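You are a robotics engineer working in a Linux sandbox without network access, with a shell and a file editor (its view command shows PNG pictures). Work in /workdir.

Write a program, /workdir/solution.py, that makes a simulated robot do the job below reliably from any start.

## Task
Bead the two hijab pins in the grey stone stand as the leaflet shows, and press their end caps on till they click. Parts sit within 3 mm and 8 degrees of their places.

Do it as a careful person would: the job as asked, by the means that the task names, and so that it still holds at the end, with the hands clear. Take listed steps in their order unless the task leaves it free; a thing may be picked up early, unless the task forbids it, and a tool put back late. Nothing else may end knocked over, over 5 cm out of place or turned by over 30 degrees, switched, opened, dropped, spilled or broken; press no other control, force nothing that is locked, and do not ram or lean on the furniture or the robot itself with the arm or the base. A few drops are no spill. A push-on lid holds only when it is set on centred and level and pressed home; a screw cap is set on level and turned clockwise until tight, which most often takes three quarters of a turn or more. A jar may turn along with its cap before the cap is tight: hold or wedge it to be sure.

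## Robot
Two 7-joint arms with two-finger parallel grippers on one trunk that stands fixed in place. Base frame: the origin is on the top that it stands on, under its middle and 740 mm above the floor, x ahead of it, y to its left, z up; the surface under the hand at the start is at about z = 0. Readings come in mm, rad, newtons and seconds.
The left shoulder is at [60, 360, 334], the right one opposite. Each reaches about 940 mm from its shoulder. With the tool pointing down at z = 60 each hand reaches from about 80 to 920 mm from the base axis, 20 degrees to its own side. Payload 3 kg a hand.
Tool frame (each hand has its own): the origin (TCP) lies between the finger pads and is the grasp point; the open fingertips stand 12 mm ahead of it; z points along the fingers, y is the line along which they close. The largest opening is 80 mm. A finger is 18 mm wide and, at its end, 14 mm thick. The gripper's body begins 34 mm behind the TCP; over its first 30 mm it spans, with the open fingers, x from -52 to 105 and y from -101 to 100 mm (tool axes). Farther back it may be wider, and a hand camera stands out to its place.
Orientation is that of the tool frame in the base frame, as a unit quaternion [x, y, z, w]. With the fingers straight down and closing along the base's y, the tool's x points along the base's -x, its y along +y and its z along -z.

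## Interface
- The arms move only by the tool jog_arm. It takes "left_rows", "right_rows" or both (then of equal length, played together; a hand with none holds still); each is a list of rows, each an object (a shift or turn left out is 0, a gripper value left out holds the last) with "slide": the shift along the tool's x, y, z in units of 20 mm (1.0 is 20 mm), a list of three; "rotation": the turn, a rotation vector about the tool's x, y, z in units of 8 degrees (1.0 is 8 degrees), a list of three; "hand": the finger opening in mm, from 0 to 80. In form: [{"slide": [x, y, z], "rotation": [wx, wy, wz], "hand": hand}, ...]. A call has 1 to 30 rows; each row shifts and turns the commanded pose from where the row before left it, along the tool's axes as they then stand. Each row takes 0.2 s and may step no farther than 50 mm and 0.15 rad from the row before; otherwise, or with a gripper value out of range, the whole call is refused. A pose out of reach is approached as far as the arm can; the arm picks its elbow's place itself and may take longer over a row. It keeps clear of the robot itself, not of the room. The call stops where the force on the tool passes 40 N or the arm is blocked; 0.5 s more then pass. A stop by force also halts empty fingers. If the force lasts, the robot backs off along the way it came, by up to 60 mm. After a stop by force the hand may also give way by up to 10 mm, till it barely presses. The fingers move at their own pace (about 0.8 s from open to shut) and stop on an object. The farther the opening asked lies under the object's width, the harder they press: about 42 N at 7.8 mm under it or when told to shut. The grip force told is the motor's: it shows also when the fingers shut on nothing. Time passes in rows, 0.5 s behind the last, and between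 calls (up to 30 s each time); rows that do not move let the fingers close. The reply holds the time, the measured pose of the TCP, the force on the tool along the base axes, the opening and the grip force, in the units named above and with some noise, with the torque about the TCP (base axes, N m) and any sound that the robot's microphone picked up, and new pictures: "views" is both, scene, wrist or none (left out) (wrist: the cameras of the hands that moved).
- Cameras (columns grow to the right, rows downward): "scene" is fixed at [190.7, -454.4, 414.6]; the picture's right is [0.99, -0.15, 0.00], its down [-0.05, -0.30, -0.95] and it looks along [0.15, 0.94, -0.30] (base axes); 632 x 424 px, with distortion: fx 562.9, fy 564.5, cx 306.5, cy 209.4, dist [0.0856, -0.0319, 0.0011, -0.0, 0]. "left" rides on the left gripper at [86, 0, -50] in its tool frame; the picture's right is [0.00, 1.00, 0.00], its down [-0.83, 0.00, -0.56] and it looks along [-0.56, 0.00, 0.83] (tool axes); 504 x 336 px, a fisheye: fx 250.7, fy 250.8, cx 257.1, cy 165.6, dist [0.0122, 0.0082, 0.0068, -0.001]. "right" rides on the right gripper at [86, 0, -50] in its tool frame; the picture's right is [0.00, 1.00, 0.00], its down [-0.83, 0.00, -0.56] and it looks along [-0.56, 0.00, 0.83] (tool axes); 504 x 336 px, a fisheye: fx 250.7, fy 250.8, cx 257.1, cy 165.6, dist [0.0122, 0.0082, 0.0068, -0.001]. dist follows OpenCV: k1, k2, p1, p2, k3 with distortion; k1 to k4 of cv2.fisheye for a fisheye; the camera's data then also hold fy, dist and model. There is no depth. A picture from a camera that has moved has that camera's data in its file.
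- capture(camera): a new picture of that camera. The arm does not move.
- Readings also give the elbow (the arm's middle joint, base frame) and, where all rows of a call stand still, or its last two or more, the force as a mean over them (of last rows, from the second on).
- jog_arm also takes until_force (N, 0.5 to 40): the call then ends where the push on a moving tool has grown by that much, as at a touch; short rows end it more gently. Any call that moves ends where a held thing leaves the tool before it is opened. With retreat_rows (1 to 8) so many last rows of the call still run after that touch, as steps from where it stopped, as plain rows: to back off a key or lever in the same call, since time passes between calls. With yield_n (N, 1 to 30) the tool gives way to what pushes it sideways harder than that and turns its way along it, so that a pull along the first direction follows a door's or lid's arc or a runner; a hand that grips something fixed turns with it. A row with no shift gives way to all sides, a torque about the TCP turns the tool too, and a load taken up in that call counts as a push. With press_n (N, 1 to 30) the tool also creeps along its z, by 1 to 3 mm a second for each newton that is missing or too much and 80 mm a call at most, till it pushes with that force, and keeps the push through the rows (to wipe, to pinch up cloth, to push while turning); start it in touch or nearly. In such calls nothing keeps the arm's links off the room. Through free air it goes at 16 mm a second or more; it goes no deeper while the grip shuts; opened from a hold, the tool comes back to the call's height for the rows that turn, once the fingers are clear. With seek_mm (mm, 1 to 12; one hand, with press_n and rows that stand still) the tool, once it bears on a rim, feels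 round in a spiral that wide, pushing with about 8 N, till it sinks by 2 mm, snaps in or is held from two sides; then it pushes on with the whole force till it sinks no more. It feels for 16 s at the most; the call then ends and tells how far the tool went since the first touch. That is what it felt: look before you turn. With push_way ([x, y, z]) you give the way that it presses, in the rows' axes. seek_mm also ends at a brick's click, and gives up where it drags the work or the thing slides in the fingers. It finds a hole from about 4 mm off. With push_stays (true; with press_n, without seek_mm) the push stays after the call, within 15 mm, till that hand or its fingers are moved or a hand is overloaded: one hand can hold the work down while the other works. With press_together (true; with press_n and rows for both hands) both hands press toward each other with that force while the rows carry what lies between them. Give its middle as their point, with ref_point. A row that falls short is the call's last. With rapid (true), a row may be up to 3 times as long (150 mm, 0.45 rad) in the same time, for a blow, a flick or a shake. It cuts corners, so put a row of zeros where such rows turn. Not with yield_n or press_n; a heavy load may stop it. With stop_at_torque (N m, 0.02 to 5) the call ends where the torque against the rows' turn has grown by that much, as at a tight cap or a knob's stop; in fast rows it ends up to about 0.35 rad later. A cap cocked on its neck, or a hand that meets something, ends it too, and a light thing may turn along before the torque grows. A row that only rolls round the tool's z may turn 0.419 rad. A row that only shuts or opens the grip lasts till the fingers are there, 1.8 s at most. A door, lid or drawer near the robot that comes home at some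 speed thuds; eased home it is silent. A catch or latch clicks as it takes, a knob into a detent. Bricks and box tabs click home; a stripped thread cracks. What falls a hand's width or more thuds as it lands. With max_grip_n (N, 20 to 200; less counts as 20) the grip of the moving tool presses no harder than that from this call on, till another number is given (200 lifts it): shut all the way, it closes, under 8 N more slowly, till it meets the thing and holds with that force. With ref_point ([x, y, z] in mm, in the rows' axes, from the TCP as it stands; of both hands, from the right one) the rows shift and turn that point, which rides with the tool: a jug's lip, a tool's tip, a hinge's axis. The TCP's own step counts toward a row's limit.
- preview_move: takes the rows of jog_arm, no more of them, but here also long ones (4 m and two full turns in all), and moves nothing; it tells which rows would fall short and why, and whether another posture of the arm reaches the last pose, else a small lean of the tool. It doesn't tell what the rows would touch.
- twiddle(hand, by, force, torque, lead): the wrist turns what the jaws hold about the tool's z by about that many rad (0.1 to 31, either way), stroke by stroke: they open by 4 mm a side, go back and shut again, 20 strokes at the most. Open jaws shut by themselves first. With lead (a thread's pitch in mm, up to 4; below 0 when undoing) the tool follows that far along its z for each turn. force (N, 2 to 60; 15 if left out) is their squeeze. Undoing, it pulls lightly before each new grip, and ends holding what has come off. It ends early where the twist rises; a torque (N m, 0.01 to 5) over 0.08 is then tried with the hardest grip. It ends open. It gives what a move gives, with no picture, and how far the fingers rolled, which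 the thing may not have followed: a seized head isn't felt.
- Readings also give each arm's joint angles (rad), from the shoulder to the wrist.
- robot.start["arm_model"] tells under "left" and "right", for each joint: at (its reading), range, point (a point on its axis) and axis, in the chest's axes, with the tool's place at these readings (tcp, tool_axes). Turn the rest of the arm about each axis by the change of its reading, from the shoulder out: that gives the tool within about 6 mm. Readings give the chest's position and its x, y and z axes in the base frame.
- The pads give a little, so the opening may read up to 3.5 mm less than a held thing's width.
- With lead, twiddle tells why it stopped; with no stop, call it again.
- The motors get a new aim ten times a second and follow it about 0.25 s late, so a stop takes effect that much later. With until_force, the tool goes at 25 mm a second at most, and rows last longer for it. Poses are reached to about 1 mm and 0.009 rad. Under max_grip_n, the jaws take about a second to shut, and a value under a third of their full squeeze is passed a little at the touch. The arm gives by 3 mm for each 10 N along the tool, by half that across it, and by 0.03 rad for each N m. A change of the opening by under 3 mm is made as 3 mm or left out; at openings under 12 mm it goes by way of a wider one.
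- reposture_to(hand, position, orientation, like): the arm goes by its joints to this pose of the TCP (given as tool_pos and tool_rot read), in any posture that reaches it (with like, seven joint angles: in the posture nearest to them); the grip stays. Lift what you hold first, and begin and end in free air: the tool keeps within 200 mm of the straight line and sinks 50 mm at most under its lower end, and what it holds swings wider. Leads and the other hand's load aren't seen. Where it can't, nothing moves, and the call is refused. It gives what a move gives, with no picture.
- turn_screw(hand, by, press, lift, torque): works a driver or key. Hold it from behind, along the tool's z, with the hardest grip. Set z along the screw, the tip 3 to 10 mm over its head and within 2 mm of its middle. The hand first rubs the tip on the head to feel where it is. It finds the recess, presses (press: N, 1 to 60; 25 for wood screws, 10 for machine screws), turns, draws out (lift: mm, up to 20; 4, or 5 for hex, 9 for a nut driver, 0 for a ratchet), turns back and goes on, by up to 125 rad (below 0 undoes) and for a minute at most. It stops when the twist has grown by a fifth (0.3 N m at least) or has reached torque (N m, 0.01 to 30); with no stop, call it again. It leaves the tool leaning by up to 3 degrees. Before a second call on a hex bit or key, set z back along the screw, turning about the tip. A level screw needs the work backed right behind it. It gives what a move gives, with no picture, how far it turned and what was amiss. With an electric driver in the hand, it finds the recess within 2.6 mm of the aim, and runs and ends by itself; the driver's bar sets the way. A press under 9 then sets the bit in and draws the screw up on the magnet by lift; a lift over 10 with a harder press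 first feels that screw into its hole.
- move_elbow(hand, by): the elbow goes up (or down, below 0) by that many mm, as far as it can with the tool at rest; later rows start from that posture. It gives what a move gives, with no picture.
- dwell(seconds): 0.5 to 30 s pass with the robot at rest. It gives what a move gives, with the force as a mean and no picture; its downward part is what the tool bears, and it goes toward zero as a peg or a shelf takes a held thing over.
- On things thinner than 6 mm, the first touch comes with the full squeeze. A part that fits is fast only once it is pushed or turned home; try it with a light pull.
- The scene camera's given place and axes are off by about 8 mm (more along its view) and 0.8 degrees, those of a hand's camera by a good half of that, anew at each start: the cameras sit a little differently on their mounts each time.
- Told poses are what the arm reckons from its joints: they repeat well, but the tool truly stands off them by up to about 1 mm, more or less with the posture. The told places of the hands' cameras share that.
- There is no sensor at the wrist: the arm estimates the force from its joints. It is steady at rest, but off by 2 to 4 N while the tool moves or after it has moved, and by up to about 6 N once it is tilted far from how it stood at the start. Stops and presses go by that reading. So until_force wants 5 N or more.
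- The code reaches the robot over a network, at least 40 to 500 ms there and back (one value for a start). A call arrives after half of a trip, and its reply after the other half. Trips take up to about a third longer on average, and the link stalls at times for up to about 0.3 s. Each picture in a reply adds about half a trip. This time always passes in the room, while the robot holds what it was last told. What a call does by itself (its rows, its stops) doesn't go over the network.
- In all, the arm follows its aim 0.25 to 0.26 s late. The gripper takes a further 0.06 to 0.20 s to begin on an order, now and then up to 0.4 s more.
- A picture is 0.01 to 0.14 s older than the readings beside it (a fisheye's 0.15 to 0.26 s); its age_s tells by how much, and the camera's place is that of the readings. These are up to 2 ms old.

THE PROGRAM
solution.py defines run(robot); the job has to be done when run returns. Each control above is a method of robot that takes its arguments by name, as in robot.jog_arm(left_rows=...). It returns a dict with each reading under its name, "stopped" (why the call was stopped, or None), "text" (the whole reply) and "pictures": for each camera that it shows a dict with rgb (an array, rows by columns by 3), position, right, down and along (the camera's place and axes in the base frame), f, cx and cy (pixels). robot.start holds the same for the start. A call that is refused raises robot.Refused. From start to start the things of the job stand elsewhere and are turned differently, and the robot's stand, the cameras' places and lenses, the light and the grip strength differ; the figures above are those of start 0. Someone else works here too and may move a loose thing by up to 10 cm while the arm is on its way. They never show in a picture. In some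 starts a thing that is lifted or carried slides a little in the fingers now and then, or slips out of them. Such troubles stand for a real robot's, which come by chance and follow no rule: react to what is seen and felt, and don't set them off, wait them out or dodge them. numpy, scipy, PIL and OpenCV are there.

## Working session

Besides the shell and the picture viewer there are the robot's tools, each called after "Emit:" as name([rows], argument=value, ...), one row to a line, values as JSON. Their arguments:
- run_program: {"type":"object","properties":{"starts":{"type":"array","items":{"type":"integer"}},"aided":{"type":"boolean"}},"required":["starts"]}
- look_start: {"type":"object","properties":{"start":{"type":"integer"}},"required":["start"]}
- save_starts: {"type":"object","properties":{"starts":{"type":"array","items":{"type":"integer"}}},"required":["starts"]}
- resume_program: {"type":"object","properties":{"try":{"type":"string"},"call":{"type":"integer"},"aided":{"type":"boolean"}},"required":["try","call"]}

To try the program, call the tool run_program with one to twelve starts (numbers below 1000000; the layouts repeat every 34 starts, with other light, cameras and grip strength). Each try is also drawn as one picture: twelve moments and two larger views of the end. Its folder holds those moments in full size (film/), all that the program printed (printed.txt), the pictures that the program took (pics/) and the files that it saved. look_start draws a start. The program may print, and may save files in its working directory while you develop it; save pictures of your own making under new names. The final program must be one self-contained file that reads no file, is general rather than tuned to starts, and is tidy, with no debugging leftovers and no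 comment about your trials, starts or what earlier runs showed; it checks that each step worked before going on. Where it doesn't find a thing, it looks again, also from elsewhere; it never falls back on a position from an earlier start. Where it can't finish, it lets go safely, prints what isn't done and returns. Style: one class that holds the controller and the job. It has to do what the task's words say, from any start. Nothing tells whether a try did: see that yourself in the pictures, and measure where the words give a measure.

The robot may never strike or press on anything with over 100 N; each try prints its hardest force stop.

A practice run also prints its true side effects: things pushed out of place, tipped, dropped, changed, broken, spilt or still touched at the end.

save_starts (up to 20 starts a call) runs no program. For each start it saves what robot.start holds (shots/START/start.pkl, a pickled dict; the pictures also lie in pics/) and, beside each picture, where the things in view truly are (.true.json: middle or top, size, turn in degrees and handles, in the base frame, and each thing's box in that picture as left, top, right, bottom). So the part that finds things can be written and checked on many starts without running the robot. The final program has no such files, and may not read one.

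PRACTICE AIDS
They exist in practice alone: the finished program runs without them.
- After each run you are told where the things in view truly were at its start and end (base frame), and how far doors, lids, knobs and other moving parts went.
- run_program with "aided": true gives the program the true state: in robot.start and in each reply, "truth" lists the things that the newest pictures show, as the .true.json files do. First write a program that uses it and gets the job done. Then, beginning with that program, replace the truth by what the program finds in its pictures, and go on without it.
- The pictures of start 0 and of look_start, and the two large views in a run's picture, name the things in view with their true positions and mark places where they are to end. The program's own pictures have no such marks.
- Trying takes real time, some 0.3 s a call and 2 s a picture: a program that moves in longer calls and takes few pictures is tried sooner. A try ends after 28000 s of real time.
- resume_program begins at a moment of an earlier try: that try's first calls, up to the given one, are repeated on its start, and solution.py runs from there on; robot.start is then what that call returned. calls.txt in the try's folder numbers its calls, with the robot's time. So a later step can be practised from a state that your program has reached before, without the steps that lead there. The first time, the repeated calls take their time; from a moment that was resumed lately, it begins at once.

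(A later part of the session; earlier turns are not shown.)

```bash
cd /workdir; sed -n 1,420p solution.py
```

```text
"""Bead two hijab pins in the stone stand and press their end caps on.

Lengths are in mm and in the base frame. A hand's stance is a heading (the bearing
from the fingers to its camera) and a tilt (camera side raised), both in degrees.
"""
from itertools import product
from types import SimpleNamespace

import cv2
import numpy as np
from scipy.ndimage import gaussian_filter1d, maximum_filter
from scipy.optimize import least_squares, linear_sum_assignment
from scipy.spatial.distance import cdist
from scipy.spatial.transform import Rotation

# The leaflet's steps: both pins, the beads layer by layer, both caps.
STEPS = [("pin", "gold", "gold"), ("pin", "silver", "silver"),
         ("bead", "green", "gold"), ("bead", "blue", "silver"),
         ("bead", "white", "gold"), ("bead", "pink", "silver"),
         ("bead", "red", "gold"), ("bead", "black", "silver"),
         ("bead", "white", "gold"),
         ("cap", "gold", "gold"), ("cap", "silver", "silver")]

# Sizes. A pin's place is the foot of its collar, between its blunt tip and its point.
# A profile lists (radius, height) about a part's middle.
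PIN_TIP, PIN_POINT = {"gold": 57.0, "silver": 47.0}, -47.0
COLLAR_HEIGHT, PIN_RADIUS = 9.0, 1.3
# How far a pin can slide down between the fingers and still be held.
PIN_SLIDE = 25.0
HEIGHT = {"bead": 10.0, "cap": 14.0}
PROFILE = {
    "bead": np.array([(4.4, 5), (6, 4.6), (6.9, 3.2), (7.2, 1), (7.2, -1), (6.9, -3.2), (6, -4.6), (4.4, -5)]),
    "cap": np.array([(0, 7), (2.3, 6.55), (4.2, 5.25), (5.5, 3.3), (6, 1), (6.3, -3), (6.2, -6.3), (5.2, -7.2)]),
    "collar": np.array([(2.8, 4.7), (4.9, 4), (5.6, 2), (5.6, -2), (4.9, -4), (2.8, -4.7)])}
BORE_RADIUS = 2.1
# What a fit gains or loses for each rad that it leans: a bore hardly shows from the side, a dome fits any way.
HANDICAP = {"bead": 0.038, "cap": -0.016}
TILTS = (-29, -22, -10, 0, 10, 20, 27, 33, 39, 45, 52)
# The finger openings at which a part is held; a cap that opens them wider than an upright one lies askew.
GRIP = {"pin": (0.4, 4.3), "bead": (11.5, 16.5), "cap": (8.5, 17.0)}
UPRIGHT_CAP = 13.0
STAND = dict(size=(110, 55, 52), pitch=56, ring=11, hue=(0.04, 0.01))
BLOCK = dict(size=(100, 60, 50), pitch=48, ring=10, hue=(0.36, 0.56))
BOARD = dict(size=(220, 115, 5), ring=0)
ROLL_RADIUS, ROLL_HEIGHT, ROLL_PITCH = 24.0, 92.0, 80.0
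LEAFLET_WIDTH, LEAFLET_DEPTH, LEAFLET_SLOPE = 420.0, 193.0, 65.0
WALL_GAP = 19.0

# Colours are brightness, red minus green and yellow minus blue; a hue is the last two over the first.
OPPONENT = np.array([[1 / 3, 1 / 3, 1 / 3], [1.2, -1.2, 0], [0.6, 0.6, -1.2]])
TABLE_RGB, TABLE_HUE = (1.15, 1.0, 0.87), (0.18, 0.24)
# How each part looks: log brightness against its surroundings, hue, unevenness.
LOOKS = {"green": (-0.32, -0.60, 0.11, 0.11), "white": (0.53, 0.08, 0.12, 0.07), "red": (-0.27, 1.12, 0.55, 0.10),
         "blue": (-0.19, -0.19, -0.71, 0.09), "pink": (0.29, 0.50, 0.18, 0.09), "black": (-0.77, 0.10, 0.10, 0.13),
         "gold": (-0.35, 0.51, 1.06, 0.34), "silver": (-0.02, 0.11, 0.14, 0.32)}
# The way in which a pin's thin shaft differs from what is behind it.
SHEEN = {"gold": np.array([0.2, 0.2, 1]), "silver": np.array([1, 0, -0.6])}

# The arms. The left one mirrors the right one, and the wrists are never bent back past straight.
# Links and hand are spheres (x, y, z, radius).
HANDS = ("left", "right")
OTHER = {"left": "right", "right": "left"}
SHOULDER = {"left": np.array([60, 360, 334.0]), "right": np.array([60, -360, 334.0])}
SIGN = {"left": np.array([-1, 1, -1, 1, -1, 1, -1]), "right": np.ones(7)}
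LOW = np.array([-2.862, -1.728, -2.862, 0.105, -2.862, 0.1, -3.648])
HIGH = np.array([2.862, 1.728, 2.862, 3.037, 2.862, 3.124, 2.077])
UPPER_ARM, FOREARM, WRIST = np.array([82.5, 0, 316]), np.array([-82.5, 0, 384]), np.array([-88, 0, 207.0])
LINKS = [
    np.r_[np.linspace((0, 0, -334, 76), (0, 0, -190, 58), 5), np.linspace((0, 0, -150, 57), (0, 0, -40, 57), 3),
          [(-50, 0, -300, 80), (-80, 0, -300, 70)]],
    np.r_[np.linspace((0, -72, 0, 58), (0, 72, 0, 58), 4), [(0, -35, -60, 57)]],
    np.r_[np.linspace((0, 0, 80, 60), (0, 0, 230, 58), 4), [(40, 25, 275, 58)],
          np.linspace((82.5, -55, 316, 57), (82.5, 55, 316, 57), 3)],
    np.r_[[(-40, -25, 45, 58)], np.linspace((-82.5, 0, 100, 58), (-82.5, 0, 170, 58), 3)],
    np.r_[np.linspace((0, 35, -175, 45), (0, 78, -110, 32), 3), [(0, 88, -65, 32), (0, 88, -30, 38)],
          np.linspace((0, -5, 0, 48), (0, 82, 0, 48), 4)],
    np.r_[[(-45, 0, 0, 46)], np.linspace((-88, 0, -40, 44), (-88, 0, 65, 46), 4)]]
PALM = np.array(
    [(0, y, z, 25) for y in np.linspace(-79, 79, 7) for z in (-58, -88)]
    + [(x, y, -38, 5) for x in (-18, 18) for y in np.linspace(-97, 97, 11)]
    + [(-48, y, z, 5) for y in (-15, 15) for z in (-48, -82)]
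    + [(x, y, z, 0) for x, z in ((106, -41), (116, -58), (116, -86)) for y in (-16, 16)]
    + [(-32, 0, -63, 21), (40, 0, -72, 20), (68, 0, -68, 20), (91, 0, -69, 23), (0, 0, -130, 47), (0, 0, -162, 47)]
    + [(0, y, -138, 26) for y in (-72, -45, 45, 72)])
FINGER = np.array([(x, y, 12, 0) for x in (-9, 9) for y in (0, 7, 14)]
                  + [(x, 7, z, 7) for x in (-3, 3) for z in (4, -4)] + [(0, 14, -14, 13), (0, 15, -27, 14)])
# The robot will not bring an arm into these spheres round its mast and its two bases.
KEEP_OUT = np.array([(-45, 0, z, 92 if z < 150 else 72) for z in range(0, 800, 50)]
                    + [(60, y, z, 101 if z < 150 else 75)
                       for y in (-360, 360) for z in (60, 85, 115, 140, 200, 240, 280)])
PARK = {"left": ((330, 385, 520), 185, 20), "right": ((330, -170, 360), 215, 25)}
# Where the hands look over the table from: (x, y, z) and heading, the cameras facing down.
LOOKOUTS = {"left": [((290, 400, 240), 195), ((440, 410, 230), 215), ((550, 370, 240), 165),
                     ((540, 170, 240), 190), ((390, 190, 230), 135), ((230, 170, 230), 150)],
            "right": [((300, 40, 230), 215), ((470, 30, 230), 265), ((450, 220, 230), 200), ((260, 230, 230), 255)]}
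# The offsets, ahead and sideways, at which a hole is felt for.
SPIRAL = np.array([(0, 0), (1, 0), (-1, 0), (0, 1), (0, -1), (0.9, 0.9), (-0.9, -0.9), (0.9, -0.9), (-0.9, 0.9),
                   (2, 0), (-2, 0), (0, 0), (1.9, 0.9), (-1.9, -0.9), (1.9, -0.9), (-1.9, 0.9), (3, 0), (-3, 0)])
ESCAPES = np.array([(0, 0, 190), (110, 0, 110), (0, -110, 110.0)])
CAMERA_POS, CAMERA_AXIS = np.array([86, 0, -50.0]), np.array([-0.56, 0, 0.83])
OPEN, WIDE = 24.0, 78.0
# Limits on the grip, in N. Round things are carried gently, since a hard squeeze can flick them away.
GENTLE, FIRM = 20, 200
UP = np.array([0, 0, 1.0])


def unit(v):
    return v / (np.linalg.norm(v, axis=-1, keepdims=True) + 1e-9)


def flat(v):
    return v * np.array([1, 1, 0])


def circle(n):
    angle = np.arange(n) * 2 * np.pi / n
    return np.stack([np.cos(angle), np.sin(angle)], -1)


def turn(axis, angle):
    """Rotation matrices about y or z, for any array of angles in rad."""
    i, j = (2, 0) if axis == "y" else (0, 1)
    out = np.tile(np.eye(3), np.shape(angle) + (1, 1))
    out[..., i, i] = out[..., j, j] = np.cos(angle)
    out[..., j, i], out[..., i, j] = np.sin(angle), -np.sin(angle)
    return out


def stance(heading, tilt):
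    return turn("z", np.radians(heading + 180)) @ turn("y", np.radians(tilt)) @ np.diag([-1.0, 1, -1])


def solid(centre, half, rot=np.eye(3), radius=0.0, weight=1.0):
    """A box whose upright edges are rounded outward by radius; weight scales distances to it."""
    return np.r_[centre, half, np.ravel(rot), radius, weight]


TABLE = solid((400, 0, -50), (2000, 2000, 50), weight=12)


class Setback(RuntimeError):
    """A step did not work out and has to be tried afresh."""


class Refusal(Setback):
    """The robot would not make a move."""


class PinBeader:
    """The two arms, what they have seen of the table, and the job."""

    def __init__(self, robot):
        self.robot, self.state = robot, robot.start
        self.mount = {hand: np.zeros(6) for hand in HANDS}
        self.gain = {hand: np.ones(3) for hand in HANDS}
        self.marks, self.barred, self.tuned = [], [], set()
        self.room = [TABLE, solid((500, 0, 0), (350, 2000, 130)), solid((0, 1045, 0), (2000, 500, 2000))]
        self.stand = self.block = self.board = self.held = None
        self.surveys, self.clicked = 0, False
        self.parts = [SimpleNamespace(name=f"{colour} {kind}", kind=kind, colour=colour, metal=metal, done=False,
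                                      pos=None, axis=UP, last_seen=None, decoys=[], close_ups=[],
                                      box="block" if kind == "pin" else None)
                      for kind, colour, metal in STEPS]
        self.pins = {part.metal: part for part in self.parts if part.kind == "pin"}

    # ------------------------------------------------------------------ pictures

    def look(self, hand):
        """A picture from a hand at rest."""
        self.command("dwell", seconds=0.5)
        return self.view(hand, self.robot.capture(camera=hand)["pictures"][hand])

    def view(self, hand, picture):
        view = SimpleNamespace(
            hand=hand, pos=np.array(picture["position"], float),
            axes=np.array([picture["right"], picture["down"], picture["along"]], float),
            centre=np.array([picture["cx"], picture["cy"]]), focal=np.array([picture["f"], picture["fy"]]),
            lens=np.r_[picture["dist"][::-1], 1], rgb=cv2.GaussianBlur(picture["rgb"].astype(np.float32), (0, 0), 0.6))
        self.develop(view)
        return view

    def develop(self, view):
        view.img = (view.rgb * self.gain[view.hand] @ OPPONENT.T).astype(np.float32)

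    def balance(self, views):
        """Take out each camera's brightness and colour cast, going by the table top."""
        points = self.grid(0, 8)[22:64, 30:80]
        for hand in HANDS:
            table = [self.sample(v.rgb, self.project(v, points))[self.sees(v, points)] for v in views if v.hand == hand]
            self.gain[hand] = TABLE_RGB / np.median(np.concatenate(table), 0)
        for view in views:
            self.develop(view)

    def camera(self, view):
        """The camera's place and axes, corrected for how it sits on its mount."""
        mount = self.mount[view.hand]
        return view.pos + mount[:3] @ view.axes, cv2.Rodrigues(mount[3:])[0] @ view.axes

    def project(self, view, points):
        pos, axes = self.camera(view)
        local = (points - pos) @ axes.T
        r = np.hypot(local[..., 0], local[..., 1]) + 1e-9
        angle = np.arctan2(r, local[..., 2])
        return view.centre + view.focal * local[..., :2] * (angle * np.polyval(view.lens, angle ** 2) / r)[..., None]

    def sees(self, view, points, far=480):
        """Whether points are in the picture, near enough and not behind the fingers."""
        pixels = self.project(view, points)
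        u, v = pixels[..., 0], pixels[..., 1]
        return ((u > 5) & (u < 498) & (v > 5) & (v < 232) & (np.linalg.norm(pixels - view.centre, axis=-1) < 262)
                & (np.linalg.norm(points - view.pos, axis=-1) < far))

    @staticmethod
    def sample(image, pixels):
        grid = pixels.astype(np.float32).reshape(-1, pixels.shape[-2], 2)
        values = cv2.remap(image, grid, None, cv2.INTER_LINEAR, borderMode=cv2.BORDER_REPLICATE)
        return values.reshape(pixels.shape[:-1] + image.shape[2:])

    @staticmethod
    def contrast(a, b):
        return np.linalg.norm(a - b, axis=-1) / (a[..., 0] + b[..., 0] + 0.3)

    @staticmethod
    def hue(colour):
        return colour[..., 1:] / (colour[..., :1] + 0.02)

    @staticmethod
    def grid(z, step):
        x, y = np.meshgrid(np.arange(-20, 700, step), np.arange(-130, 740, step), indexing="ij")
        return np.dstack([x, y, np.full(x.shape, float(z))])

    def top_view(self, views, z):
        """A map of the level z: what stands at that height is sharp in it."""
        points = self.grid(z, 2)
        seen = np.array([self.sees(v, points, 560) for v in views])[..., None]
        layers = np.sort(np.where(seen, [self.sample(v.img, self.project(v, points)) for v in views], np.inf), 0)
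        count = seen.sum(0, keepdims=True)
        middle = sum(np.take_along_axis(layers, np.maximum(count - k, 0) // 2, 0)[0] for k in (0, 1)) / 2
        return points, np.where(count[0] > 0, middle, OPPONENT @ TABLE_RGB).astype(np.float32)

    # ------------------------------------------------------------------ calibration

    def sighting(self, view, point):
        """The ray on which a view shows a point, in the camera's own axes."""
        pos, axes = self.camera(view)
        return view, unit(axes @ (point - pos))

    def on_level(self, sighting, z):
        view, ray = sighting
        pos, axes = self.camera(view)
        ray = ray @ axes
        return pos + ray * (z - pos[2]) / ray[2]

    def calibrate(self):
        """Fit the cameras' mounts, and the marks' places, to all sightings of the marks."""
        seen = [(k, view, ray, mark.blur) for k, mark in enumerate(self.marks) for view, ray in mark.sightings]
        if not seen:
            return
        which, rays, blur = (np.array([s[i] for s in seen]) for i in (0, 2, 3))
        arm = np.array([HANDS.index(s[1].hand) for s in seen])
        pos, axes = np.array([s[1].pos for s in seen]), np.array([s[1].axes for s in seen])
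        height, doubt = np.array([(mark.height, mark.doubt) for mark in self.marks]).T
        spread = np.array([4, 4, 8, 0.008, 0.008, 0.008])

        def misfit(x):
            mounts, points = x[:12].reshape(2, 6) * spread, x[12:].reshape(-1, 3)
            local = np.einsum("nij,nj->ni", axes, points[which] - pos) - mounts[arm, :3]
            local = Rotation.from_rotvec(mounts[arm, 3:]).apply(local)
            reach = np.linalg.norm(local, axis=1, keepdims=True)
            off = (local - rays * reach) / np.hypot(0.25, blur[:, None] * reach / 250)
            return np.r_[x[:12], (points[:, 2] - height) / doubt, off.ravel()]

        start = np.concatenate([self.mount[hand] / spread for hand in HANDS] + [mark.pos for mark in self.marks])
        x = least_squares(misfit, start, loss="soft_l1", max_nfev=25).x
        self.mount = dict(zip(HANDS, x[:12].reshape(2, 6) * spread))
        for mark, point in zip(self.marks, x[12:].reshape(-1, 3)):
            mark.pos = point

    # ------------------------------------------------------------------ fitting outlines

    @staticmethod
    def search(score, start, span, rounds=8, count=240):
        """Maximise a score of many guesses at once by sampling ever closer round the best."""
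        rng = np.random.default_rng(0)
        guesses = start + np.array(span) * rng.uniform(-1, 1, (4 * count, len(span)))
        guesses[0] = start
        for _ in range(rounds):
            scores = score(guesses)
            elite = guesses[np.argsort(-scores)[:count // 12]]
            parents = elite[(rng.random(count) ** 2 * len(elite)).astype(int)]
            guesses = np.r_[elite, parents + 0.6 * elite.std(0) * rng.normal(size=parents.shape)]
        return elite[0], float(scores.max())

    @staticmethod
    def fan(axis, count):
        """Evenly spread directions square to an axis."""
        a = unit(np.cross(axis, (0.31, 0.57, 0.76)))
        ring = circle(count)
        return a[..., None, :] * ring[:, :1] + np.cross(axis, a)[..., None, :] * ring[:, 1:]

    def edges(self, view, points, normals, strict=False):
        """How clearly the picture changes across each point of an outline; strict discounts glints that cross it."""
        pixels = self.project(view, points)
        step = unit(self.project(view, points + 0.3 * normals) - pixels)
        across = self.contrast(self.sample(view.img, pixels + step), self.sample(view.img, pixels - step))
        if not strict:
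            return np.sqrt(across)
        step = step[..., ::-1] * (1, -1)
        along = self.contrast(self.sample(view.img, pixels + step), self.sample(view.img, pixels - step))
        return across ** 0.25 * np.maximum(across ** 2 - 3 * along ** 2, 0) / (across ** 2 + along ** 2 + 2e-4)

    def rim(self, view, centres, radius, axes=UP, strict=False):
        normals = self.fan(axes, 24)
        return self.edges(view, centres[:, None] + radius * normals, normals, strict).mean(1)

    def part_score(self, view, kind, centres, axes, between=None, strict=False):
        """How well a bead or cap shows at each pose; between is the line of fingers that hide its sides."""
        sight = unit(centres - self.camera(view)[0])
        normals = self.fan(sight, 32)
        along = np.einsum("hnk,hk->hn", normals, axes)[..., None]
        outward = normals - along * axes[:, None]
        width = np.linalg.norm(outward, axis=-1, keepdims=True)
        widest = PROFILE[kind][np.argmax(width * PROFILE[kind][:, 0] + along * PROFILE[kind][:, 1], -1)]
        outline = centres[:, None] + widest[..., 1:] * axes[:, None] + widest[..., :1] * unit(outward)
        weight = np.ones(outline.shape[:2]) if between is None else np.clip(4.5 - 5 * abs(normals @ between), 0, 1)
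        score = (self.edges(view, outline, normals, strict) * weight).sum(1) / weight.sum(1)
        if kind == "bead":
            facing = -(sight * axes).sum(1)
            mouth = centres + np.sign(facing)[:, None] * axes * HEIGHT[kind] / 2
            score += 0.5 * np.minimum(abs(facing) / 0.4, 1) * (self.rim(view, mouth, BORE_RADIUS, axes, strict) - 0.25)
        return score

    def ridges(self, view, pin, feet, axes, heights):
        """How far a thin rod of a pin's metal stands out at heights along each pose; NaN if out of sight."""
        side = unit(np.cross(feet - self.camera(view)[0], axes))[:, None]
        points = feet[:, None] + heights[:, None] * axes[:, None]
        pixels = self.project(view, points)
        step = self.project(view, points + PIN_RADIUS * side) - pixels
        flanks = [self.sample(view.img, pixels + k * (step + 1.3 * unit(step))) for k in (-1, 1)]
        core = np.mean([self.sample(view.img, pixels + k * step) for k in (-0.6, 0, 0.6)], 0)
        rise = np.minimum(*((core - flank) @ SHEEN[pin.colour] for flank in flanks)) / (core[..., 0] + 0.3)
        return np.where(self.sees(view, points), np.maximum(rise, 0), np.nan)

    def pin_score(self, view, pin, feet, axes):
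        """How well a free pin shows at each pose; the taper of its point tells which way round it is."""
        tip = PIN_TIP[pin.colour]
        heights = np.r_[np.linspace(PIN_POINT + 8, -3, 10), np.linspace(12, tip - 3, 10)]
        shaft = np.nan_to_num(self.ridges(view, pin, feet, axes, heights), nan=0.04)
        heights = np.r_[PIN_POINT + np.arange(-3, 8, 1.5), tip + np.array([-7, -5, -3.5, -2.5, -1.5, 1, 2.5, 4])]
        width = np.clip((heights - PIN_POINT) / 7, 0, 1) * (heights < tip)
        ends = self.ridges(view, pin, feet, axes, heights) / np.maximum(0.8 * shaft.mean(1, keepdims=True), 0.04)
        misfit = np.nan_to_num(abs(np.clip(ends, 0, 1) - width), nan=0.2).mean(1)
        collar = self.part_score(view, "collar", feet + COLLAR_HEIGHT / 2 * axes, axes, strict=True)
        return collar + 0.5 * (np.tanh(shaft / 0.1).mean(1) - misfit)

    def box_score(self, view, box, poses):
        """How well a box's top edge, and its two rings if it has any, show at each (x, y, yaw)."""
        half, steps = np.array(box.size) / 2, np.linspace(-0.9, 0.9, 12)
        normals = np.repeat([(1, 0, 0), (-1, 0, 0), (0, 1, 0), (0, -1, 0)], len(steps), 0)
        outline = (normals + np.cross(UP, normals) * np.tile(steps, 4)[:, None]) * half
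        rot = np.swapaxes(turn("z", poses[:, 2]), 1, 2)
        top = np.c_[poses[:, :2], np.full(len(poses), box.size[2])]
        points = top[:, None] + outline @ rot
        seen = self.sees(view, points, 560)
        score = (self.edges(view, points, normals @ rot) * seen).sum(1) / np.maximum(seen.sum(1), 12)
        for side in (-1, 1) if box.ring else ():
            centres = top + side * box.pitch / 2 * rot[:, 0]
            score += 0.5 * self.rim(view, centres, box.ring) * self.sees(view, centres, 560)
        return score

    def colour(self, views, point, radius):
        """Brightness against the surroundings, hue and unevenness of a round patch."""
        found = []
        for view in views:
            ring = self.fan(unit(point - view.pos), 16)
            inner = self.sample(view.img, self.project(view, point + ring * np.array([0.8, 1])[:, None, None] * radius))
            inner = inner.reshape(-1, 3)
            outer = self.sample(view.img, self.project(view, point + ring * 13))
            middle = np.median(inner, 0)
            found.append([np.log((middle[0] + 0.02) / (np.median(outer[:, 0]) + 0.02)), *self.hue(middle),
                          inner[:, 0].std() / (middle[0] + 0.1)])
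        return np.median(found, 0)

    # ------------------------------------------------------------------ finding things

    def discs(self, view, z, radius, step, on_table):
        """Round patches of a given size at the level z in one view, as (score, sighting)."""
        points = self.grid(z, step)
        top = self.sample(view.img, self.project(view, points))
        soft = cv2.GaussianBlur(top, (0, 0), 1.0)
        plain = np.clip(2 - np.linalg.norm(self.hue(soft) - TABLE_HUE, axis=-1) / 0.09, 0, 1).astype(np.float32)

        def shifted(image, by):
            return cv2.warpAffine(image, np.array([[1, 0, -by[1] / step], [0, 1, -by[0] / step]]),
                                  image.shape[1::-1], borderMode=cv2.BORDER_REPLICATE)

        change, around = [], []
        for way in circle(12):
            outside = shifted(soft, way * (radius + 4))
            change.append(np.maximum(self.contrast(shifted(top, way * (radius - 2.5)), outside),
                                     0.7 * self.contrast(shifted(top, way * (radius - 5)), outside)))
            around.append(shifted(plain, way * (radius + 7)))
        score = np.sqrt(np.sort(change, 0)[1:6]).mean(0) * (np.sort(around, 0)[4:8].mean(0) if on_table else 1)
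        score = cv2.GaussianBlur(score, (0, 0), 1.0)
        peaks = (score == maximum_filter(score, int(2 * radius / step) | 1)) & (score > 0.2) & self.sees(view, points)
        return [(s, self.sighting(view, point)) for s, point in zip(score[peaks], points[peaks])]

    def gather(self, hits, views, z, reach):
        """Marks where most of the views that cover a spot agree on a patch."""
        hits = sorted(hits, key=lambda hit: -hit[0])
        points = np.array([self.on_level(hit[1], z) for hit in hits]).reshape(-1, 3)
        left, marks = np.ones(len(hits), bool), []
        for k, point in enumerate(points):
            if not left[k]:
                continue
            for _ in range(2):
                near = left & (np.linalg.norm(points - point, axis=1) <= reach)
                point = points[near].mean(0)
            left &= ~near
            sightings = list({id(hits[j][1][0]): hits[j][1] for j in np.nonzero(near)[0][::-1]}.values())
```

Emit:
run_program(starts=[250,251,252,253,254,255,256,257,258,259,260,261], aided=false)

```text
start 250: the program ran to its end; ended at 612 s after 473 calls; force stops 0; side effects: none; picture: runs/050_start250/film.png
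truly, at the start (base frame, mm): pin stand middle [267.0, 425.0, 26.0], turned 33.0 degrees; hijab pin middle [332.0, 308.0, 55.0], turned -85.0 degrees; bead middle [491.0, 448.0, 10.0], turned 102.0 degrees; bead middle [407.0, 165.0, 5.0], turned -46.0 degrees; bead middle [487.0, 199.0, 5.0], turned -172.0 degrees; bead middle [474.0, 263.0, 10.0], turned 74.0 degrees; hijab pin middle [380.0, 312.0, 50.0], turned -85.0 degrees; bead middle [442.0, 440.0, 10.0], turned 106.0 degrees; bead middle [525.0, 422.0, 10.0], turned -31.0 degrees; bead middle [526.0, 529.0, 5.0], turned 141.0 degrees; end cap middle [463.0, 546.0, 7.0], turned -143.0 degrees; end cap middle [390.0, 562.0, 7.0], turned -121.0 degrees; rolled hijab middle [437.0, -30.0, 46.0], turned 44.0 degrees; rolled hijab middle [437.0, 50.0, 46.0], turned -115.0 degrees; long divider middle [509.0, -95.0, 35.0], turned -90.0 degrees; rolled hijab middle [357.0, -30.0, 46.0], turned -23.0 degrees
truly, at the end (base frame, mm): pin stand middle [267.0, 425.0, 26.0], turned 33.0 degrees; hijab pin middle [244.0, 410.0, 57.0], turned 50.0 degrees; bead middle [243.0, 410.0, 66.0], turned 114.0 degrees; bead middle [244.0, 410.0, 96.0], turned -150.0 degrees; bead middle [244.0, 410.0, 86.0], turned 160.0 degrees; bead middle [244.0, 410.0, 76.0], turned 96.0 degrees; hijab pin middle [291.0, 440.0, 52.0], turned -55.0 degrees; bead middle [291.0, 439.0, 66.0], turned 95.0 degrees; bead middle [291.0, 440.0, 76.0], turned -154.0 degrees; bead middle [290.0, 439.0, 86.0], turned -30.0 degrees; end cap middle [244.0, 410.0, 109.0], turned -149.0 degrees; end cap middle [291.0, 440.0, 99.0], turned -72.0 degrees; bamboo organiser middle [336.0, -220.0, 32.0], turned -90.0 degrees; rolled hijab middle [357.0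, -30.0, 46.0], turned -23.0 degrees; rolled hijab middle [277.0, -30.0, 46.0], turned -90.0 degrees; rolled hijab middle [437.0, -30.0, 46.0], turned 44.0 degrees
Both pins are beaded and capped.

start 251: the program ran to its end; ended at 717 s after 572 calls; force stops 0; side effects: none; picture: runs/050_start251/film.png
truly, at the start (base frame, mm): pin stand middle [334.0, 291.0, 26.0], turned -157.0 degrees; hijab pin middle [320.0, 124.0, 55.0], turned -59.0 degrees; bead middle [551.0, 217.0, 10.0], turned -78.0 degrees; bead middle [295.0, 413.0, 5.0], turned 95.0 degrees; bead middle [486.0, 344.0, 10.0], turned 168.0 degrees; bead middle [526.0, 350.0, 8.0], turned 51.0 degrees; hijab pin middle [361.0, 149.0, 50.0], turned -59.0 degrees; bead middle [324.0, 508.0, 5.0], turned -29.0 degrees; bead middle [579.0, 275.0, 8.0], turned -41.0 degrees; bead middle [448.0, 462.0, 5.0], turned 147.0 degrees; end cap middle [198.0, 360.0, 7.0], turned 37.0 degrees; end cap middle [368.0, 449.0, 7.0], turned 107.0 degrees; rolled hijab middle [437.0, 0.0, 46.0], turned -115.0 degrees; long divider middle [544.0, -145.0, 35.0], turned -90.0 degrees; rolled hijab middle [437.0, -80.0, 46.0], turned 44.0 degrees; long divider middle [509.0, -145.0, 35.0], turned -90.0 degrees
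truly, at the end (base frame, mm): pin stand middle [334.0, 291.0, 26.0], turned -157.0 degrees; bead middle [361.0, 302.0, 66.0], turned 90.0 degrees; bead middle [361.0, 302.0, 96.0], turned 84.0 degrees; bead middle [360.0, 302.0, 86.0], turned 167.0 degrees; bead middle [361.0, 302.0, 76.0], turned 156.0 degrees; bead middle [309.0, 281.0, 66.0], turned -25.0 degrees; bead middle [309.0, 281.0, 76.0], turned -57.0 degrees; bead middle [308.0, 281.0, 86.0], turned 47.0 degrees; end cap middle [360.0, 302.0, 109.0], turned -74.0 degrees; end cap middle [309.0, 281.0, 99.0], turned -4.0 degrees; rolled hijab middle [357.0, -80.0, 46.0], turned -23.0 degrees; rolled hijab middle [277.0, -80.0, 46.0], turned -90.0 degrees; rolled hijab middle [437.0, -80.0, 46.0], turned 44.0 degrees; bamboo organiser middle [336.0, -270.0, 32.0], turned -90.0 degrees; rolled hijab middle [357.0, 0.0, 46.0], turned 178.0 degrees; rolled hijab middle [277.0, 0.0, 46.0], turned 111.0 degrees
Both pins are beaded and capped.

start 252: the program ran to its end; ended at 563 s after 465 calls; force stops 0; side effects: none; picture: runs/050_start252/film.png
truly, at the start (base frame, mm): pin stand middle [286.0, 320.0, 26.0], turned 51.0 degrees; hijab pin middle [327.0, 175.0, 55.0], turned -82.0 degrees; bead middle [560.0, 452.0, 5.0], turned 86.0 degrees; bead middle [555.0, 129.0, 10.0], turned -95.0 degrees; bead middle [396.0, 426.0, 5.0], turned 12.0 degrees; bead middle [379.0, 274.0, 5.0], turned -72.0 degrees; hijab pin middle [375.0, 182.0, 50.0], turned -82.0 degrees; bead middle [370.0, 391.0, 5.0], turned -98.0 degrees; bead middle [349.0, 104.0, 5.0], turned 48.0 degrees; bead middle [400.0, 328.0, 5.0], turned 131.0 degrees; end cap middle [160.0, 386.0, 7.0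], turned 7.0 degrees; end cap middle [412.0, 377.0, 7.0], turned -83.0 degrees; rolled hijab middle [437.0, 0.0, 46.0], turned -115.0 degrees; rolled hijab middle [437.0, -80.0, 46.0], turned 44.0 degrees; long divider middle [544.0, -145.0, 35.0], turned -90.0 degrees; long divider middle [509.0, -145.0, 35.0], turned -90.0 degrees
truly, at the end (base frame, mm): pin stand middle [286.0, 320.0, 26.0], turned 51.0 degrees; bead middle [268.0, 298.0, 66.0], turned -116.0 degrees; bead middle [268.0, 298.0, 96.0], turned -15.0 degrees; bead middle [268.0, 298.0, 86.0], turned -75.0 degrees; bead middle [267.0, 298.0, 76.0], turned -143.0 degrees; bead middle [303.0, 342.0, 66.0], turned -112.0 degrees; bead middle [304.0, 342.0, 76.0], turned 171.0 degrees; bead middle [303.0, 342.0, 86.0], turned 91.0 degrees; end cap middle [268.0, 298.0, 109.0], turned 35.0 degrees; end cap middle [303.0, 342.0, 99.0], turned -72.0 degrees; rolled hijab middle [357.0, -80.0, 46.0], turned -23.0 degrees; rolled hijab middle [277.0, -80.0, 46.0], turned -90.0 degrees; rolled hijab middle [437.0, -80.0, 46.0], turned 44.0 degrees; bamboo organiser middle [336.0, -270.0, 32.0], turned -90.0 degrees; rolled hijab middle [357.0, 0.0, 46.0], turned 178.0 degrees; rolled hijab middle [277.0, 0.0, 46.0], turned 111.0 degrees
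Both pins are beaded and capped.

start 253: the program ran to its end; ended at 510 s after 434 calls; force stops 0; side effects: none; picture: runs/050_start253/film.png
truly, at the start (base frame, mm): pin stand middle [365.0, 78.0, 26.0], turned -178.0 degrees; hijab pin middle [186.0, 233.0, 55.0], turned -90.0 degrees; bead middle [379.0, 424.0, 5.0], turned 139.0 degrees; bead middle [401.0, 372.0, 5.0], turned 99.0 degrees; bead middle [392.0, 304.0, 5.0], turned 89.0 degrees; bead middle [524.0, 447.0, 5.0], turned 42.0 degrees; hijab pin middle [234.0, 233.0, 50.0], turned -90.0 degrees; bead middle [563.0, 272.0, 5.0], turned 47.0 degrees; bead middle [287.0, 268.0, 5.0], turned 120.0 degrees; bead middle [339.0, 186.0, 5.0], turned -112.0 degrees; end cap middle [373.0, 480.0, 7.0], turned 160.0 degrees; end cap middle [322.0, 358.0, 7.0], turned 131.0 degrees; rolled hijab middle [437.0, 0.0, 46.0], turned -115.0 degrees; rolled hijab middle [437.0, -80.0, 46.0], turned 44.0 degrees; leaflet middle [689.0, 278.0, 133.0], turned -91.0 degrees; rolled hijab middle [357.0, 0.0, 46.0], turned 178.0 degrees
truly, at the end (base frame, mm): pin stand middle [365.0, 78.0, 26.0], turned -178.0 degrees; hijab pin middle [392.0, 79.0, 57.0], turned -122.0 degrees; bead middle [393.0, 80.0, 66.0], turned -52.0 degrees; bead middle [393.0, 79.0, 76.0], turned -54.0 degrees; bead middle [392.0, 79.0, 86.0], turned -16.0 degrees; bead middle [392.0, 79.0, 96.0], turned 1.0 degrees; hijab pin middle [336.0, 77.0, 52.0], turned 19.0 degrees; bead middle [337.0, 77.0, 66.0], turned -15.0 degrees; bead middle [336.0, 77.0, 76.0], turned -119.0 degrees; bead middle [337.0, 77.0, 86.0], turned -118.0 degrees; end cap middle [392.0, 79.0, 109.0], turned 141.0 degrees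; end cap middle [336.0, 77.0, 99.0], turned -9.0 degrees; rolled hijab middle [357.0, -80.0, 46.0], turned -23.0 degrees; rolled hijab middle [277.0, -80.0, 46.0], turned -90.0 degrees; rolled hijab middle [437.0, -80.0, 46.0], turned 44.0 degrees; bamboo organiser middle [336.0, -270.0, 32.0], turned -90.0 degrees
Both pins are beaded and capped.

start 254: the program ran to its end; ended at 723 s after 506 calls; force stops 0; side effects: none; picture: runs/050_start254/film.png
truly, at the start (base frame, mm): pin stand middle [268.0, 277.0, 26.0], turned 139.0 degrees; hijab pin middle [216.0, 154.0, 55.0], turned -79.0 degrees; bead middle [359.0, 128.0, 5.0], turned 13.0 degrees; bead middle [494.0, 205.0, 10.0], turned 13.0 degrees; bead middle [299.0, 457.0, 5.0], turned -96.0 degrees; bead middle [566.0, 335.0, 5.0], turned -80.0 degrees; hijab pin middle [263.0, 163.0, 50.0], turned -79.0 degrees; bead middle [496.0, 70.0, 5.0], turned 171.0 degrees; bead middle [544.0, 212.0, 10.0], turned -84.0 degrees; bead middle [536.0, 131.0, 5.0], turned -88.0 degrees; end cap middle [202.0, 360.0, 7.0], turned -175.0 degrees; end cap middle [420.0, 465.0, 7.0], turned -29.0 degrees; rolled hijab middle [437.0, 0.0, 46.0], turned -115.0 degrees; rolled hijab middle [437.0, -80.0, 46.0], turned 44.0 degrees; rolled hijab middle [357.0, 0.0, 46.0], turned 178.0 degrees; long divider middle [509.0, -145.0, 35.0], turned -90.0 degrees
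truly, at the end (base frame, mm): pin stand middle [268.0, 277.0, 26.0], turned 139.0 degrees; hijab pin middle [290.0, 259.0, 57.0], turned 163.0 degrees; bead middle [289.0, 259.0, 66.0], turned -4.0 degrees; bead middle [290.0, 258.0, 96.0], turned 72.0 degrees; bead middle [290.0, 258.0, 86.0], turned -142.0 degrees; bead middle [290.0, 259.0, 76.0], turned 73.0 degrees; hijab pin middle [247.0, 295.0, 52.0], turned -22.0 degrees; bead middle [247.0, 295.0, 66.0], turned -32.0 degrees; bead middle [247.0, 296.0, 76.0], turned 177.0 degrees; bead middle [247.0, 295.0, 86.0], turned -98.0 degrees; end cap middle [290.0, 259.0, 109.0], turned 115.0 degrees; end cap middle [247.0, 295.0, 99.0], turned -49.0 degrees; rolled hijab middle [357.0, -80.0, 46.0], turned -23.0 degrees; rolled hijab middle [277.0, -80.0, 46.0], turned -90.0 degrees; rolled hijab middle [437.0, -80.0, 46.0], turned 44.0 degrees; bamboo organiser middle [336.0, -270.0, 32.0], turned -90.0 degrees
Setback: the fingers did not close rightly on the blue bead.
Both pins are beaded and capped.

start 255: the program ran to its end; ended at 524 s after 433 calls; force stops 0; side effects: none; picture: runs/050_start255/film.png
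truly, at the start (base frame, mm): pin stand middle [277.0, 276.0, 26.0], turned -157.0 degrees; hijab pin middle [235.0, 95.0, 55.0], turned -88.0 degrees; bead middle [289.0, 174.0, 5.0], turned -117.0 degrees; bead middle [362.0, 423.0, 5.0], turned -46.0 degrees; bead middle [188.0, 231.0, 5.0], turned -39.0 degrees; bead middle [455.0, 155.0, 10.0], turned 134.0 degrees; hijab pin middle [283.0, 97.0, 50.0], turned -88.0 degrees; bead middle [326.0, 187.0, 5.0], turned -1.0 degrees; bead middle [423.0, 67.0, 5.0], turned -121.0 degrees; bead middle [500.0, 103.0, 5.0], turned -99.0 degrees; end cap middle [281.0, 349.0, 7.0], turned 115.0 degrees; end cap middle [415.0, 414.0, 7.0], turned -176.0 degrees; leaflet middle [636.0, 196.0, 133.0], turned -92.0 degrees; rolled hijab middle [387.0, -50.0, 46.0], turned -115.0 degrees; bead board middle [440.0, 238.0, 3.0], turned -91.0 degrees; rolled hijab middle [387.0, -130.0, 46.0], turned 44.0 degrees
truly, at the end (base frame, mm): pin stand middle [277.0, 276.0, 26.0], turned -157.0 degrees; hijab pin middle [303.0, 288.0, 57.0], turned -59.0 degrees; bead middle [303.0, 288.0, 66.0], turned -144.0 degrees; bead middle [302.0, 288.0, 76.0], turned -84.0 degrees; bead middle [303.0, 288.0, 86.0], turned 22.0 degrees; bead middle [303.0, 288.0, 96.0], turned 136.0 degrees; hijab pin middle [251.0, 265.0, 52.0], turned 20.0 degrees; bead middle [251.0, 265.0, 66.0], turned -69.0 degrees; bead middle [252.0, 265.0, 76.0], turned 43.0 degrees; bead middle [251.0, 264.0, 86.0], turned -9.0 degrees; end cap middle [303.0, 288.0, 109.0], turned 75.0 degrees; end cap middle [251.0, 265.0, 99.0], turned 104.0 degrees; rolled hijab middle [307.0, -130.0, 46.0], turned -23.0 degrees; rolled hijab middle [387.0, -130.0, 46.0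], turned 44.0 degrees; rolled hijab middle [227.0, -130.0, 46.0], turned -90.0 degrees; rolled hijab middle [307.0, -50.0, 46.0], turned 178.0 degrees
Both pins are beaded and capped.

start 256: the program ran to its end; ended at 1026 s after 575 calls; force stops 0; side effects: none; picture: runs/050_start256/film.png
truly, at the start (base frame, mm): pin stand middle [143.0, 202.0, 26.0], turned 144.0 degrees; hijab pin middle [253.0, 123.0, 55.0], turned -86.0 degrees; bead middle [358.0, 186.0, 5.0], turned 129.0 degrees; bead middle [432.0, 464.0, 5.0], turned 72.0 degrees; bead middle [464.0, 409.0, 5.0], turned -79.0 degrees; bead middle [316.0, 52.0, 5.0], turned 45.0 degrees; hijab pin middle [301.0, 126.0, 50.0], turned -86.0 degrees; bead middle [291.0, 324.0, 5.0], turned -80.0 degrees; bead middle [411.0, 271.0, 10.0], turned 95.0 degrees; bead middle [364.0, 428.0, 5.0], turned -18.0 degrees; end cap middle [195.0, 314.0, 7.0], turned -128.0 degrees; end cap middle [308.0, 376.0, 7.0], turned 69.0 degrees; leaflet middle [644.0, 258.0, 133.0], turned -90.0 degrees; rolled hijab middle [387.0, -50.0, 46.0], turned -115.0 degrees; bead board middle [450.0, 232.0, 3.0], turned -83.0 degrees; rolled hijab middle [387.0, -130.0, 46.0], turned 44.0 degrees
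truly, at the end (base frame, mm): pin stand middle [79.0, 166.0, 26.0], turned 152.0 degrees; bead middle [104.0, 153.0, 66.0], turned 60.0 degrees; bead middle [104.0, 153.0, 76.0], turned 121.0 degrees; bead middle [105.0, 154.0, 86.0], turned 2.0 degrees; bead middle [104.0, 153.0, 96.0], turned 72.0 degrees; hijab pin middle [55.0, 179.0, 52.0], turned 58.0 degrees; bead middle [55.0, 180.0, 66.0], turned -129.0 degrees; bead middle [55.0, 180.0, 76.0], turned 46.0 degrees; bead middle [55.0, 180.0, 86.0], turned 33.0 degrees; end cap middle [104.0, 153.0, 109.0], turned -178.0 degrees; end cap middle [55.0, 179.0, 99.0], turned 29.0 degrees; rolled hijab middle [307.0, -130.0, 46.0], turned -23.0 degrees; rolled hijab middle [387.0, -130.0, 46.0], turned 44.0 degrees; rolled hijab middle [227.0, -130.0, 46.0], turned -90.0 degrees; rolled hijab middle [307.0, -50.0, 46.0], turned 178.0 degrees; rolled hijab middle [387.0, -50.0, 46.0], turned -115.0 degrees
Setback: the stand did not show where it was.
Setback: no clear way for the right arm.
Setback: no clear way for the right arm.
Setback: the blue bead has to be taken another way.
Setback: no clear way for the right arm.
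Both pins are beaded and capped.

start 257: the program ran to its end; ended at 835 s after 584 calls; force stops 0; side effects: none; picture: runs/050_start257/film.png
truly, at the start (base frame, mm): pin stand middle [253.0, 336.0, 26.0], turned 172.0 degrees; hijab pin middle [216.0, 118.0, 55.0], turned -53.0 degrees; bead middle [155.0, 440.0, 5.0], turned -14.0 degrees; bead middle [321.0, 395.0, 5.0], turned 4.0 degrees; bead middle [388.0, 470.0, 5.0], turned -17.0 degrees; bead middle [463.0, 309.0, 10.0], turned -122.0 degrees; hijab pin middle [254.0, 147.0, 50.0], turned -53.0 degrees; bead middle [511.0, 183.0, 5.0], turned 76.0 degrees; bead middle [363.0, 406.0, 5.0], turned -33.0 degrees; bead middle [512.0, 233.0, 5.0], turned 65.0 degrees; end cap middle [167.0, 369.0, 7.0], turned -56.0 degrees; end cap middle [411.0, 405.0, 7.0], turned -68.0 degrees; leaflet middle [640.0, 260.0, 133.0], turned -88.0 degrees; rolled hijab middle [387.0, -50.0, 46.0], turned -115.0 degrees; long divider middle [494.0, -195.0, 35.0], turned -90.0 degrees; long divider middle [459.0, -195.0, 35.0], turned -90.0 degrees
truly, at the end (base frame, mm): pin stand middle [254.0, 336.0, 26.0], turned 172.0 degrees; bead middle [282.0, 331.0, 66.0], turned -36.0 degrees; bead middle [282.0, 331.0, 76.0], turned 9.0 degrees; bead middle [282.0, 332.0, 86.0], turned 115.0 degrees; bead middle [282.0, 332.0, 96.0], turned 70.0 degrees; hijab pin middle [226.0, 340.0, 52.0], turned 73.0 degrees; bead middle [226.0, 340.0, 66.0], turned -47.0 degrees; bead middle [226.0, 340.0, 76.0], turned 88.0 degrees; bead middle [226.0, 340.0, 86.0], turned -153.0 degrees; end cap middle [282.0, 332.0, 109.0], turned 130.0 degrees; end cap middle [226.0, 340.0, 99.0], turned -7.0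 degrees; rolled hijab middle [307.0, -130.0, 46.0], turned -23.0 degrees; rolled hijab middle [387.0, -130.0, 46.0], turned 44.0 degrees; rolled hijab middle [227.0, -130.0, 46.0], turned -90.0 degrees; rolled hijab middle [307.0, -50.0, 46.0], turned 178.0 degrees; rolled hijab middle [387.0, -50.0, 46.0], turned -115.0 degrees
Setback: the left arm did not get through.
Both pins are beaded and capped.

start 258: the program ran to its end; ended at 594 s after 452 calls; force stops 0; side effects: none; picture: runs/050_start258/film.png
truly, at the start (base frame, mm): pin stand middle [280.0, 381.0, 26.0], turned -101.0 degrees; hijab pin middle [285.0, 146.0, 55.0], turned -66.0 degrees; bead middle [409.0, 425.0, 10.0], turned -169.0 degrees; bead middle [477.0, 382.0, 10.0], turned -12.0 degrees; bead middle [428.0, 163.0, 5.0], turned 86.0 degrees; bead middle [502.0, 122.0, 5.0], turned -120.0 degrees; hijab pin middle [329.0, 165.0, 50.0], turned -66.0 degrees; bead middle [350.0, 391.0, 5.0], turned -175.0 degrees; bead middle [491.0, 178.0, 5.0], turned 64.0 degrees; bead middle [358.0, 293.0, 5.0], turned -116.0 degrees; end cap middle [370.0, 536.0, 7.0], turned 146.0 degrees; end cap middle [509.0, 515.0, 7.0], turned 8.0 degrees; leaflet middle [677.0, 260.0, 133.0], turned -87.0 degrees; rolled hijab middle [437.0, 0.0, 46.0], turned -115.0 degrees; rolled hijab middle [437.0, -80.0, 46.0], turned 44.0 degrees; rolled hijab middle [357.0, 0.0, 46.0], turned 178.0 degrees
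truly, at the end (base frame, mm): pin stand middle [280.0, 381.0, 26.0], turned -101.0 degrees; hijab pin middle [286.0, 408.0, 57.0], turned 67.0 degrees; bead middle [286.0, 409.0, 66.0], turned -139.0 degrees; bead middle [286.0, 409.0, 76.0], turned 62.0 degrees; bead middle [286.0, 409.0, 86.0], turned 139.0 degrees; bead middle [285.0, 409.0, 96.0], turned -85.0 degrees; hijab pin middle [275.0, 353.0, 52.0], turned -161.0 degrees; bead middle [275.0, 353.0, 66.0], turned 100.0 degrees; bead middle [275.0, 353.0, 76.0], turned -118.0 degrees; bead middle [274.0, 353.0, 86.0], turned -156.0 degrees; end cap middle [286.0, 408.0, 109.0], turned -83.0 degrees; end cap middle [275.0, 353.0, 99.0], turned 77.0 degrees; rolled hijab middle [357.0, -80.0, 46.0], turned -23.0 degrees; rolled hijab middle [277.0, -80.0, 46.0], turned -90.0 degrees; rolled hijab middle [437.0, -80.0, 46.0], turned 44.0 degrees; bamboo organiser middle [336.0, -270.0, 32.0], turned -90.0 degrees
Both pins are beaded and capped.

start 259: the program ran to its end; ended at 601 s after 497 calls; force stops 0; side effects: none; picture: runs/050_start259/film.png
truly, at the start (base frame, mm): pin stand middle [303.0, 420.0, 26.0], turned -81.0 degrees; hijab pin middle [203.0, 153.0, 55.0], turned -67.0 degrees; bead middle [398.0, 66.0, 5.0], turned 11.0 degrees; bead middle [526.0, 362.0, 10.0], turned -75.0 degrees; bead middle [375.0, 162.0, 5.0], turned -171.0 degrees; bead middle [538.0, 194.0, 10.0], turned -70.0 degrees; hijab pin middle [247.0, 172.0, 50.0], turned -67.0 degrees; bead middle [472.0, 409.0, 5.0], turned -58.0 degrees; bead middle [570.0, 267.0, 5.0], turned 36.0 degrees; bead middle [427.0, 354.0, 10.0], turned -87.0 degrees; end cap middle [315.0, 253.0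, 7.0], turned 7.0 degrees; end cap middle [312.0, 318.0, 7.0], turned 103.0 degrees; bead board middle [481.0, 267.0, 3.0], turned -90.0 degrees; rolled hijab middle [437.0, -50.0, 46.0], turned -115.0 degrees; rolled hijab middle [437.0, -130.0, 46.0], turned 44.0 degrees; long divider middle [544.0, -195.0, 35.0], turned -90.0 degrees
truly, at the end (base frame, mm): pin stand middle [303.0, 420.0, 26.0], turned -81.0 degrees; hijab pin middle [298.0, 448.0, 57.0], turned -10.0 degrees; bead middle [299.0, 448.0, 66.0], turned -121.0 degrees; bead middle [299.0, 448.0, 76.0], turned -114.0 degrees; bead middle [298.0, 448.0, 86.0], turned 45.0 degrees; bead middle [299.0, 448.0, 96.0], turned 21.0 degrees; bead middle [308.0, 392.0, 66.0], turned -80.0 degrees; bead middle [308.0, 393.0, 76.0], turned 156.0 degrees; bead middle [307.0, 392.0, 86.0], turned -138.0 degrees; end cap middle [298.0, 448.0, 109.0], turned -23.0 degrees; end cap middle [308.0, 392.0, 99.0], turned 172.0 degrees; rolled hijab middle [357.0, -130.0, 46.0], turned -23.0 degrees; rolled hijab middle [277.0, -130.0, 46.0], turned -90.0 degrees; rolled hijab middle [437.0, -130.0, 46.0], turned 44.0 degrees; rolled hijab middle [357.0, -50.0, 46.0], turned 178.0 degrees; rolled hijab middle [277.0, -50.0, 46.0], turned 111.0 degrees
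Setback: the silver cap slipped from the fingers.
Both pins are beaded and capped.

start 260: the program ran to its end; ended at 772 s after 482 calls; force stops 0; side effects: none; picture: runs/050_start260/film.png
truly, at the start (base frame, mm): pin stand middle [259.0, 395.0, 26.0], turned 131.0 degrees; hijab pin middle [223.0, 276.0, 55.0], turned -128.0 degrees; bead middle [469.0, 135.0, 10.0], turned 138.0 degrees; bead middle [477.0, 261.0, 10.0], turned -158.0 degrees; bead middle [440.0, 398.0, 5.0], turned -86.0 degrees; bead middle [326.0, 255.0, 5.0], turned -168.0 degrees; hijab pin middle [261.0, 246.0, 50.0], turned -128.0 degrees; bead middle [412.0, 337.0, 5.0], turned 111.0 degrees; bead middle [378.0, 411.0, 5.0], turned -17.0 degrees; bead middle [534.0, 415.0, 5.0], turned 106.0 degrees; end cap middle [181.0, 502.0, 7.0], turned 8.0 degrees; end cap middle [390.0, 461.0, 7.0], turned 24.0 degrees; rolled hijab middle [437.0, 0.0, 46.0], turned -115.0 degrees; rolled hijab middle [437.0, -80.0, 46.0], turned 44.0 degrees; rolled hijab middle [357.0, 0.0, 46.0], turned 178.0 degrees; long divider middle [544.0, -145.0, 35.0], turned -90.0 degrees
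truly, at the end (base frame, mm): pin stand middle [259.0, 395.0, 26.0], turned 131.0 degrees; bead middle [277.0, 374.0, 66.0], turned 68.0 degrees; bead middle [278.0, 374.0, 76.0], turned -118.0 degrees; bead middle [277.0, 374.0, 86.0], turned -77.0 degrees; bead middle [278.0, 373.0, 96.0], turned -146.0 degrees; hijab pin middle [240.0, 416.0, 52.0], turned -35.0 degrees; bead middle [241.0, 417.0, 66.0], turned 172.0 degrees; bead middle [241.0, 416.0, 76.0], turned 70.0 degrees; bead middle [241.0, 416.0, 86.0], turned -4.0 degrees; end cap middle [277.0, 373.0, 109.0], turned 89.0 degrees; end cap middle [240.0, 416.0, 99.0], turned 65.0 degrees; rolled hijab middle [357.0, -80.0, 46.0], turned -23.0 degrees; rolled hijab middle [277.0, -80.0, 46.0], turned -90.0 degrees; rolled hijab middle [437.0, -80.0, 46.0], turned 44.0 degrees; bamboo organiser middle [336.0, -270.0, 32.0], turned -90.0 degrees; rolled hijab middle [357.0, 0.0, 46.0], turned 178.0 degrees
Setback: the left arm did not get through.
Both pins are beaded and capped.

start 261: the program ran to its end; ended at 559 s after 430 calls; force stops 0; side effects: none; picture: runs/050_start261/film.png
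truly, at the start (base frame, mm): pin stand middle [466.0, 443.0, 26.0], turned -91.0 degrees; hijab pin middle [295.0, 216.0, 55.0], turned -120.0 degrees; bead middle [555.0, 102.0, 5.0], turned -135.0 degrees; bead middle [408.0, 361.0, 5.0], turned -138.0 degrees; bead middle [262.0, 399.0, 5.0], turned 143.0 degrees; bead middle [518.0, 396.0, 5.0], turned -165.0 degrees; hijab pin middle [336.0, 192.0, 50.0], turned -120.0 degrees; bead middle [518.0, 158.0, 10.0], turned 141.0 degrees; bead middle [448.0, 296.0, 10.0], turned 150.0 degrees; bead middle [434.0, 77.0, 5.0], turned -116.0 degrees; end cap middle [185.0, 266.0, 7.0], turned -61.0 degrees; end cap middle [302.0, 422.0, 7.0], turned -125.0 degrees; leaflet middle [697.0, 278.0, 133.0], turned -90.0 degrees; rolled hijab middle [437.0, -50.0, 46.0], turned -115.0 degrees; bead board middle [487.0, 240.0, 3.0], turned -90.0 degrees; rolled hijab middle [357.0, -50.0, 46.0], turned 178.0 degrees
truly, at the end (base frame, mm): pin stand middle [466.0, 443.0, 26.0], turned -91.0 degrees; hijab pin middle [466.0, 471.0, 57.0], turned 110.0 degrees; bead middle [466.0, 470.0, 66.0], turned -54.0 degrees; bead middle [466.0, 471.0, 96.0], turned -87.0 degrees; bead middle [466.0, 471.0, 86.0], turned 73.0 degrees; bead middle [466.0, 471.0, 76.0], turned 164.0 degrees; hijab pin middle [466.0, 415.0, 52.0], turned -131.0 degrees; bead middle [466.0, 415.0, 66.0], turned 119.0 degrees; bead middle [466.0, 415.0, 76.0], turned -179.0 degrees; bead middle [467.0, 414.0, 86.0], turned -35.0 degrees; end cap middle [466.0, 471.0, 109.0], turned -111.0 degrees; end cap middle [466.0, 415.0, 99.0], turned -165.0 degrees; rolled hijab middle [357.0, -130.0, 46.0], turned -23.0 degrees; rolled hijab middle [277.0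, -130.0, 46.0], turned -90.0 degrees; rolled hijab middle [437.0, -130.0, 46.0], turned 44.0 degrees; rolled hijab middle [357.0, -50.0, 46.0], turned 178.0 degrees
Both pins are beaded and capped.
```

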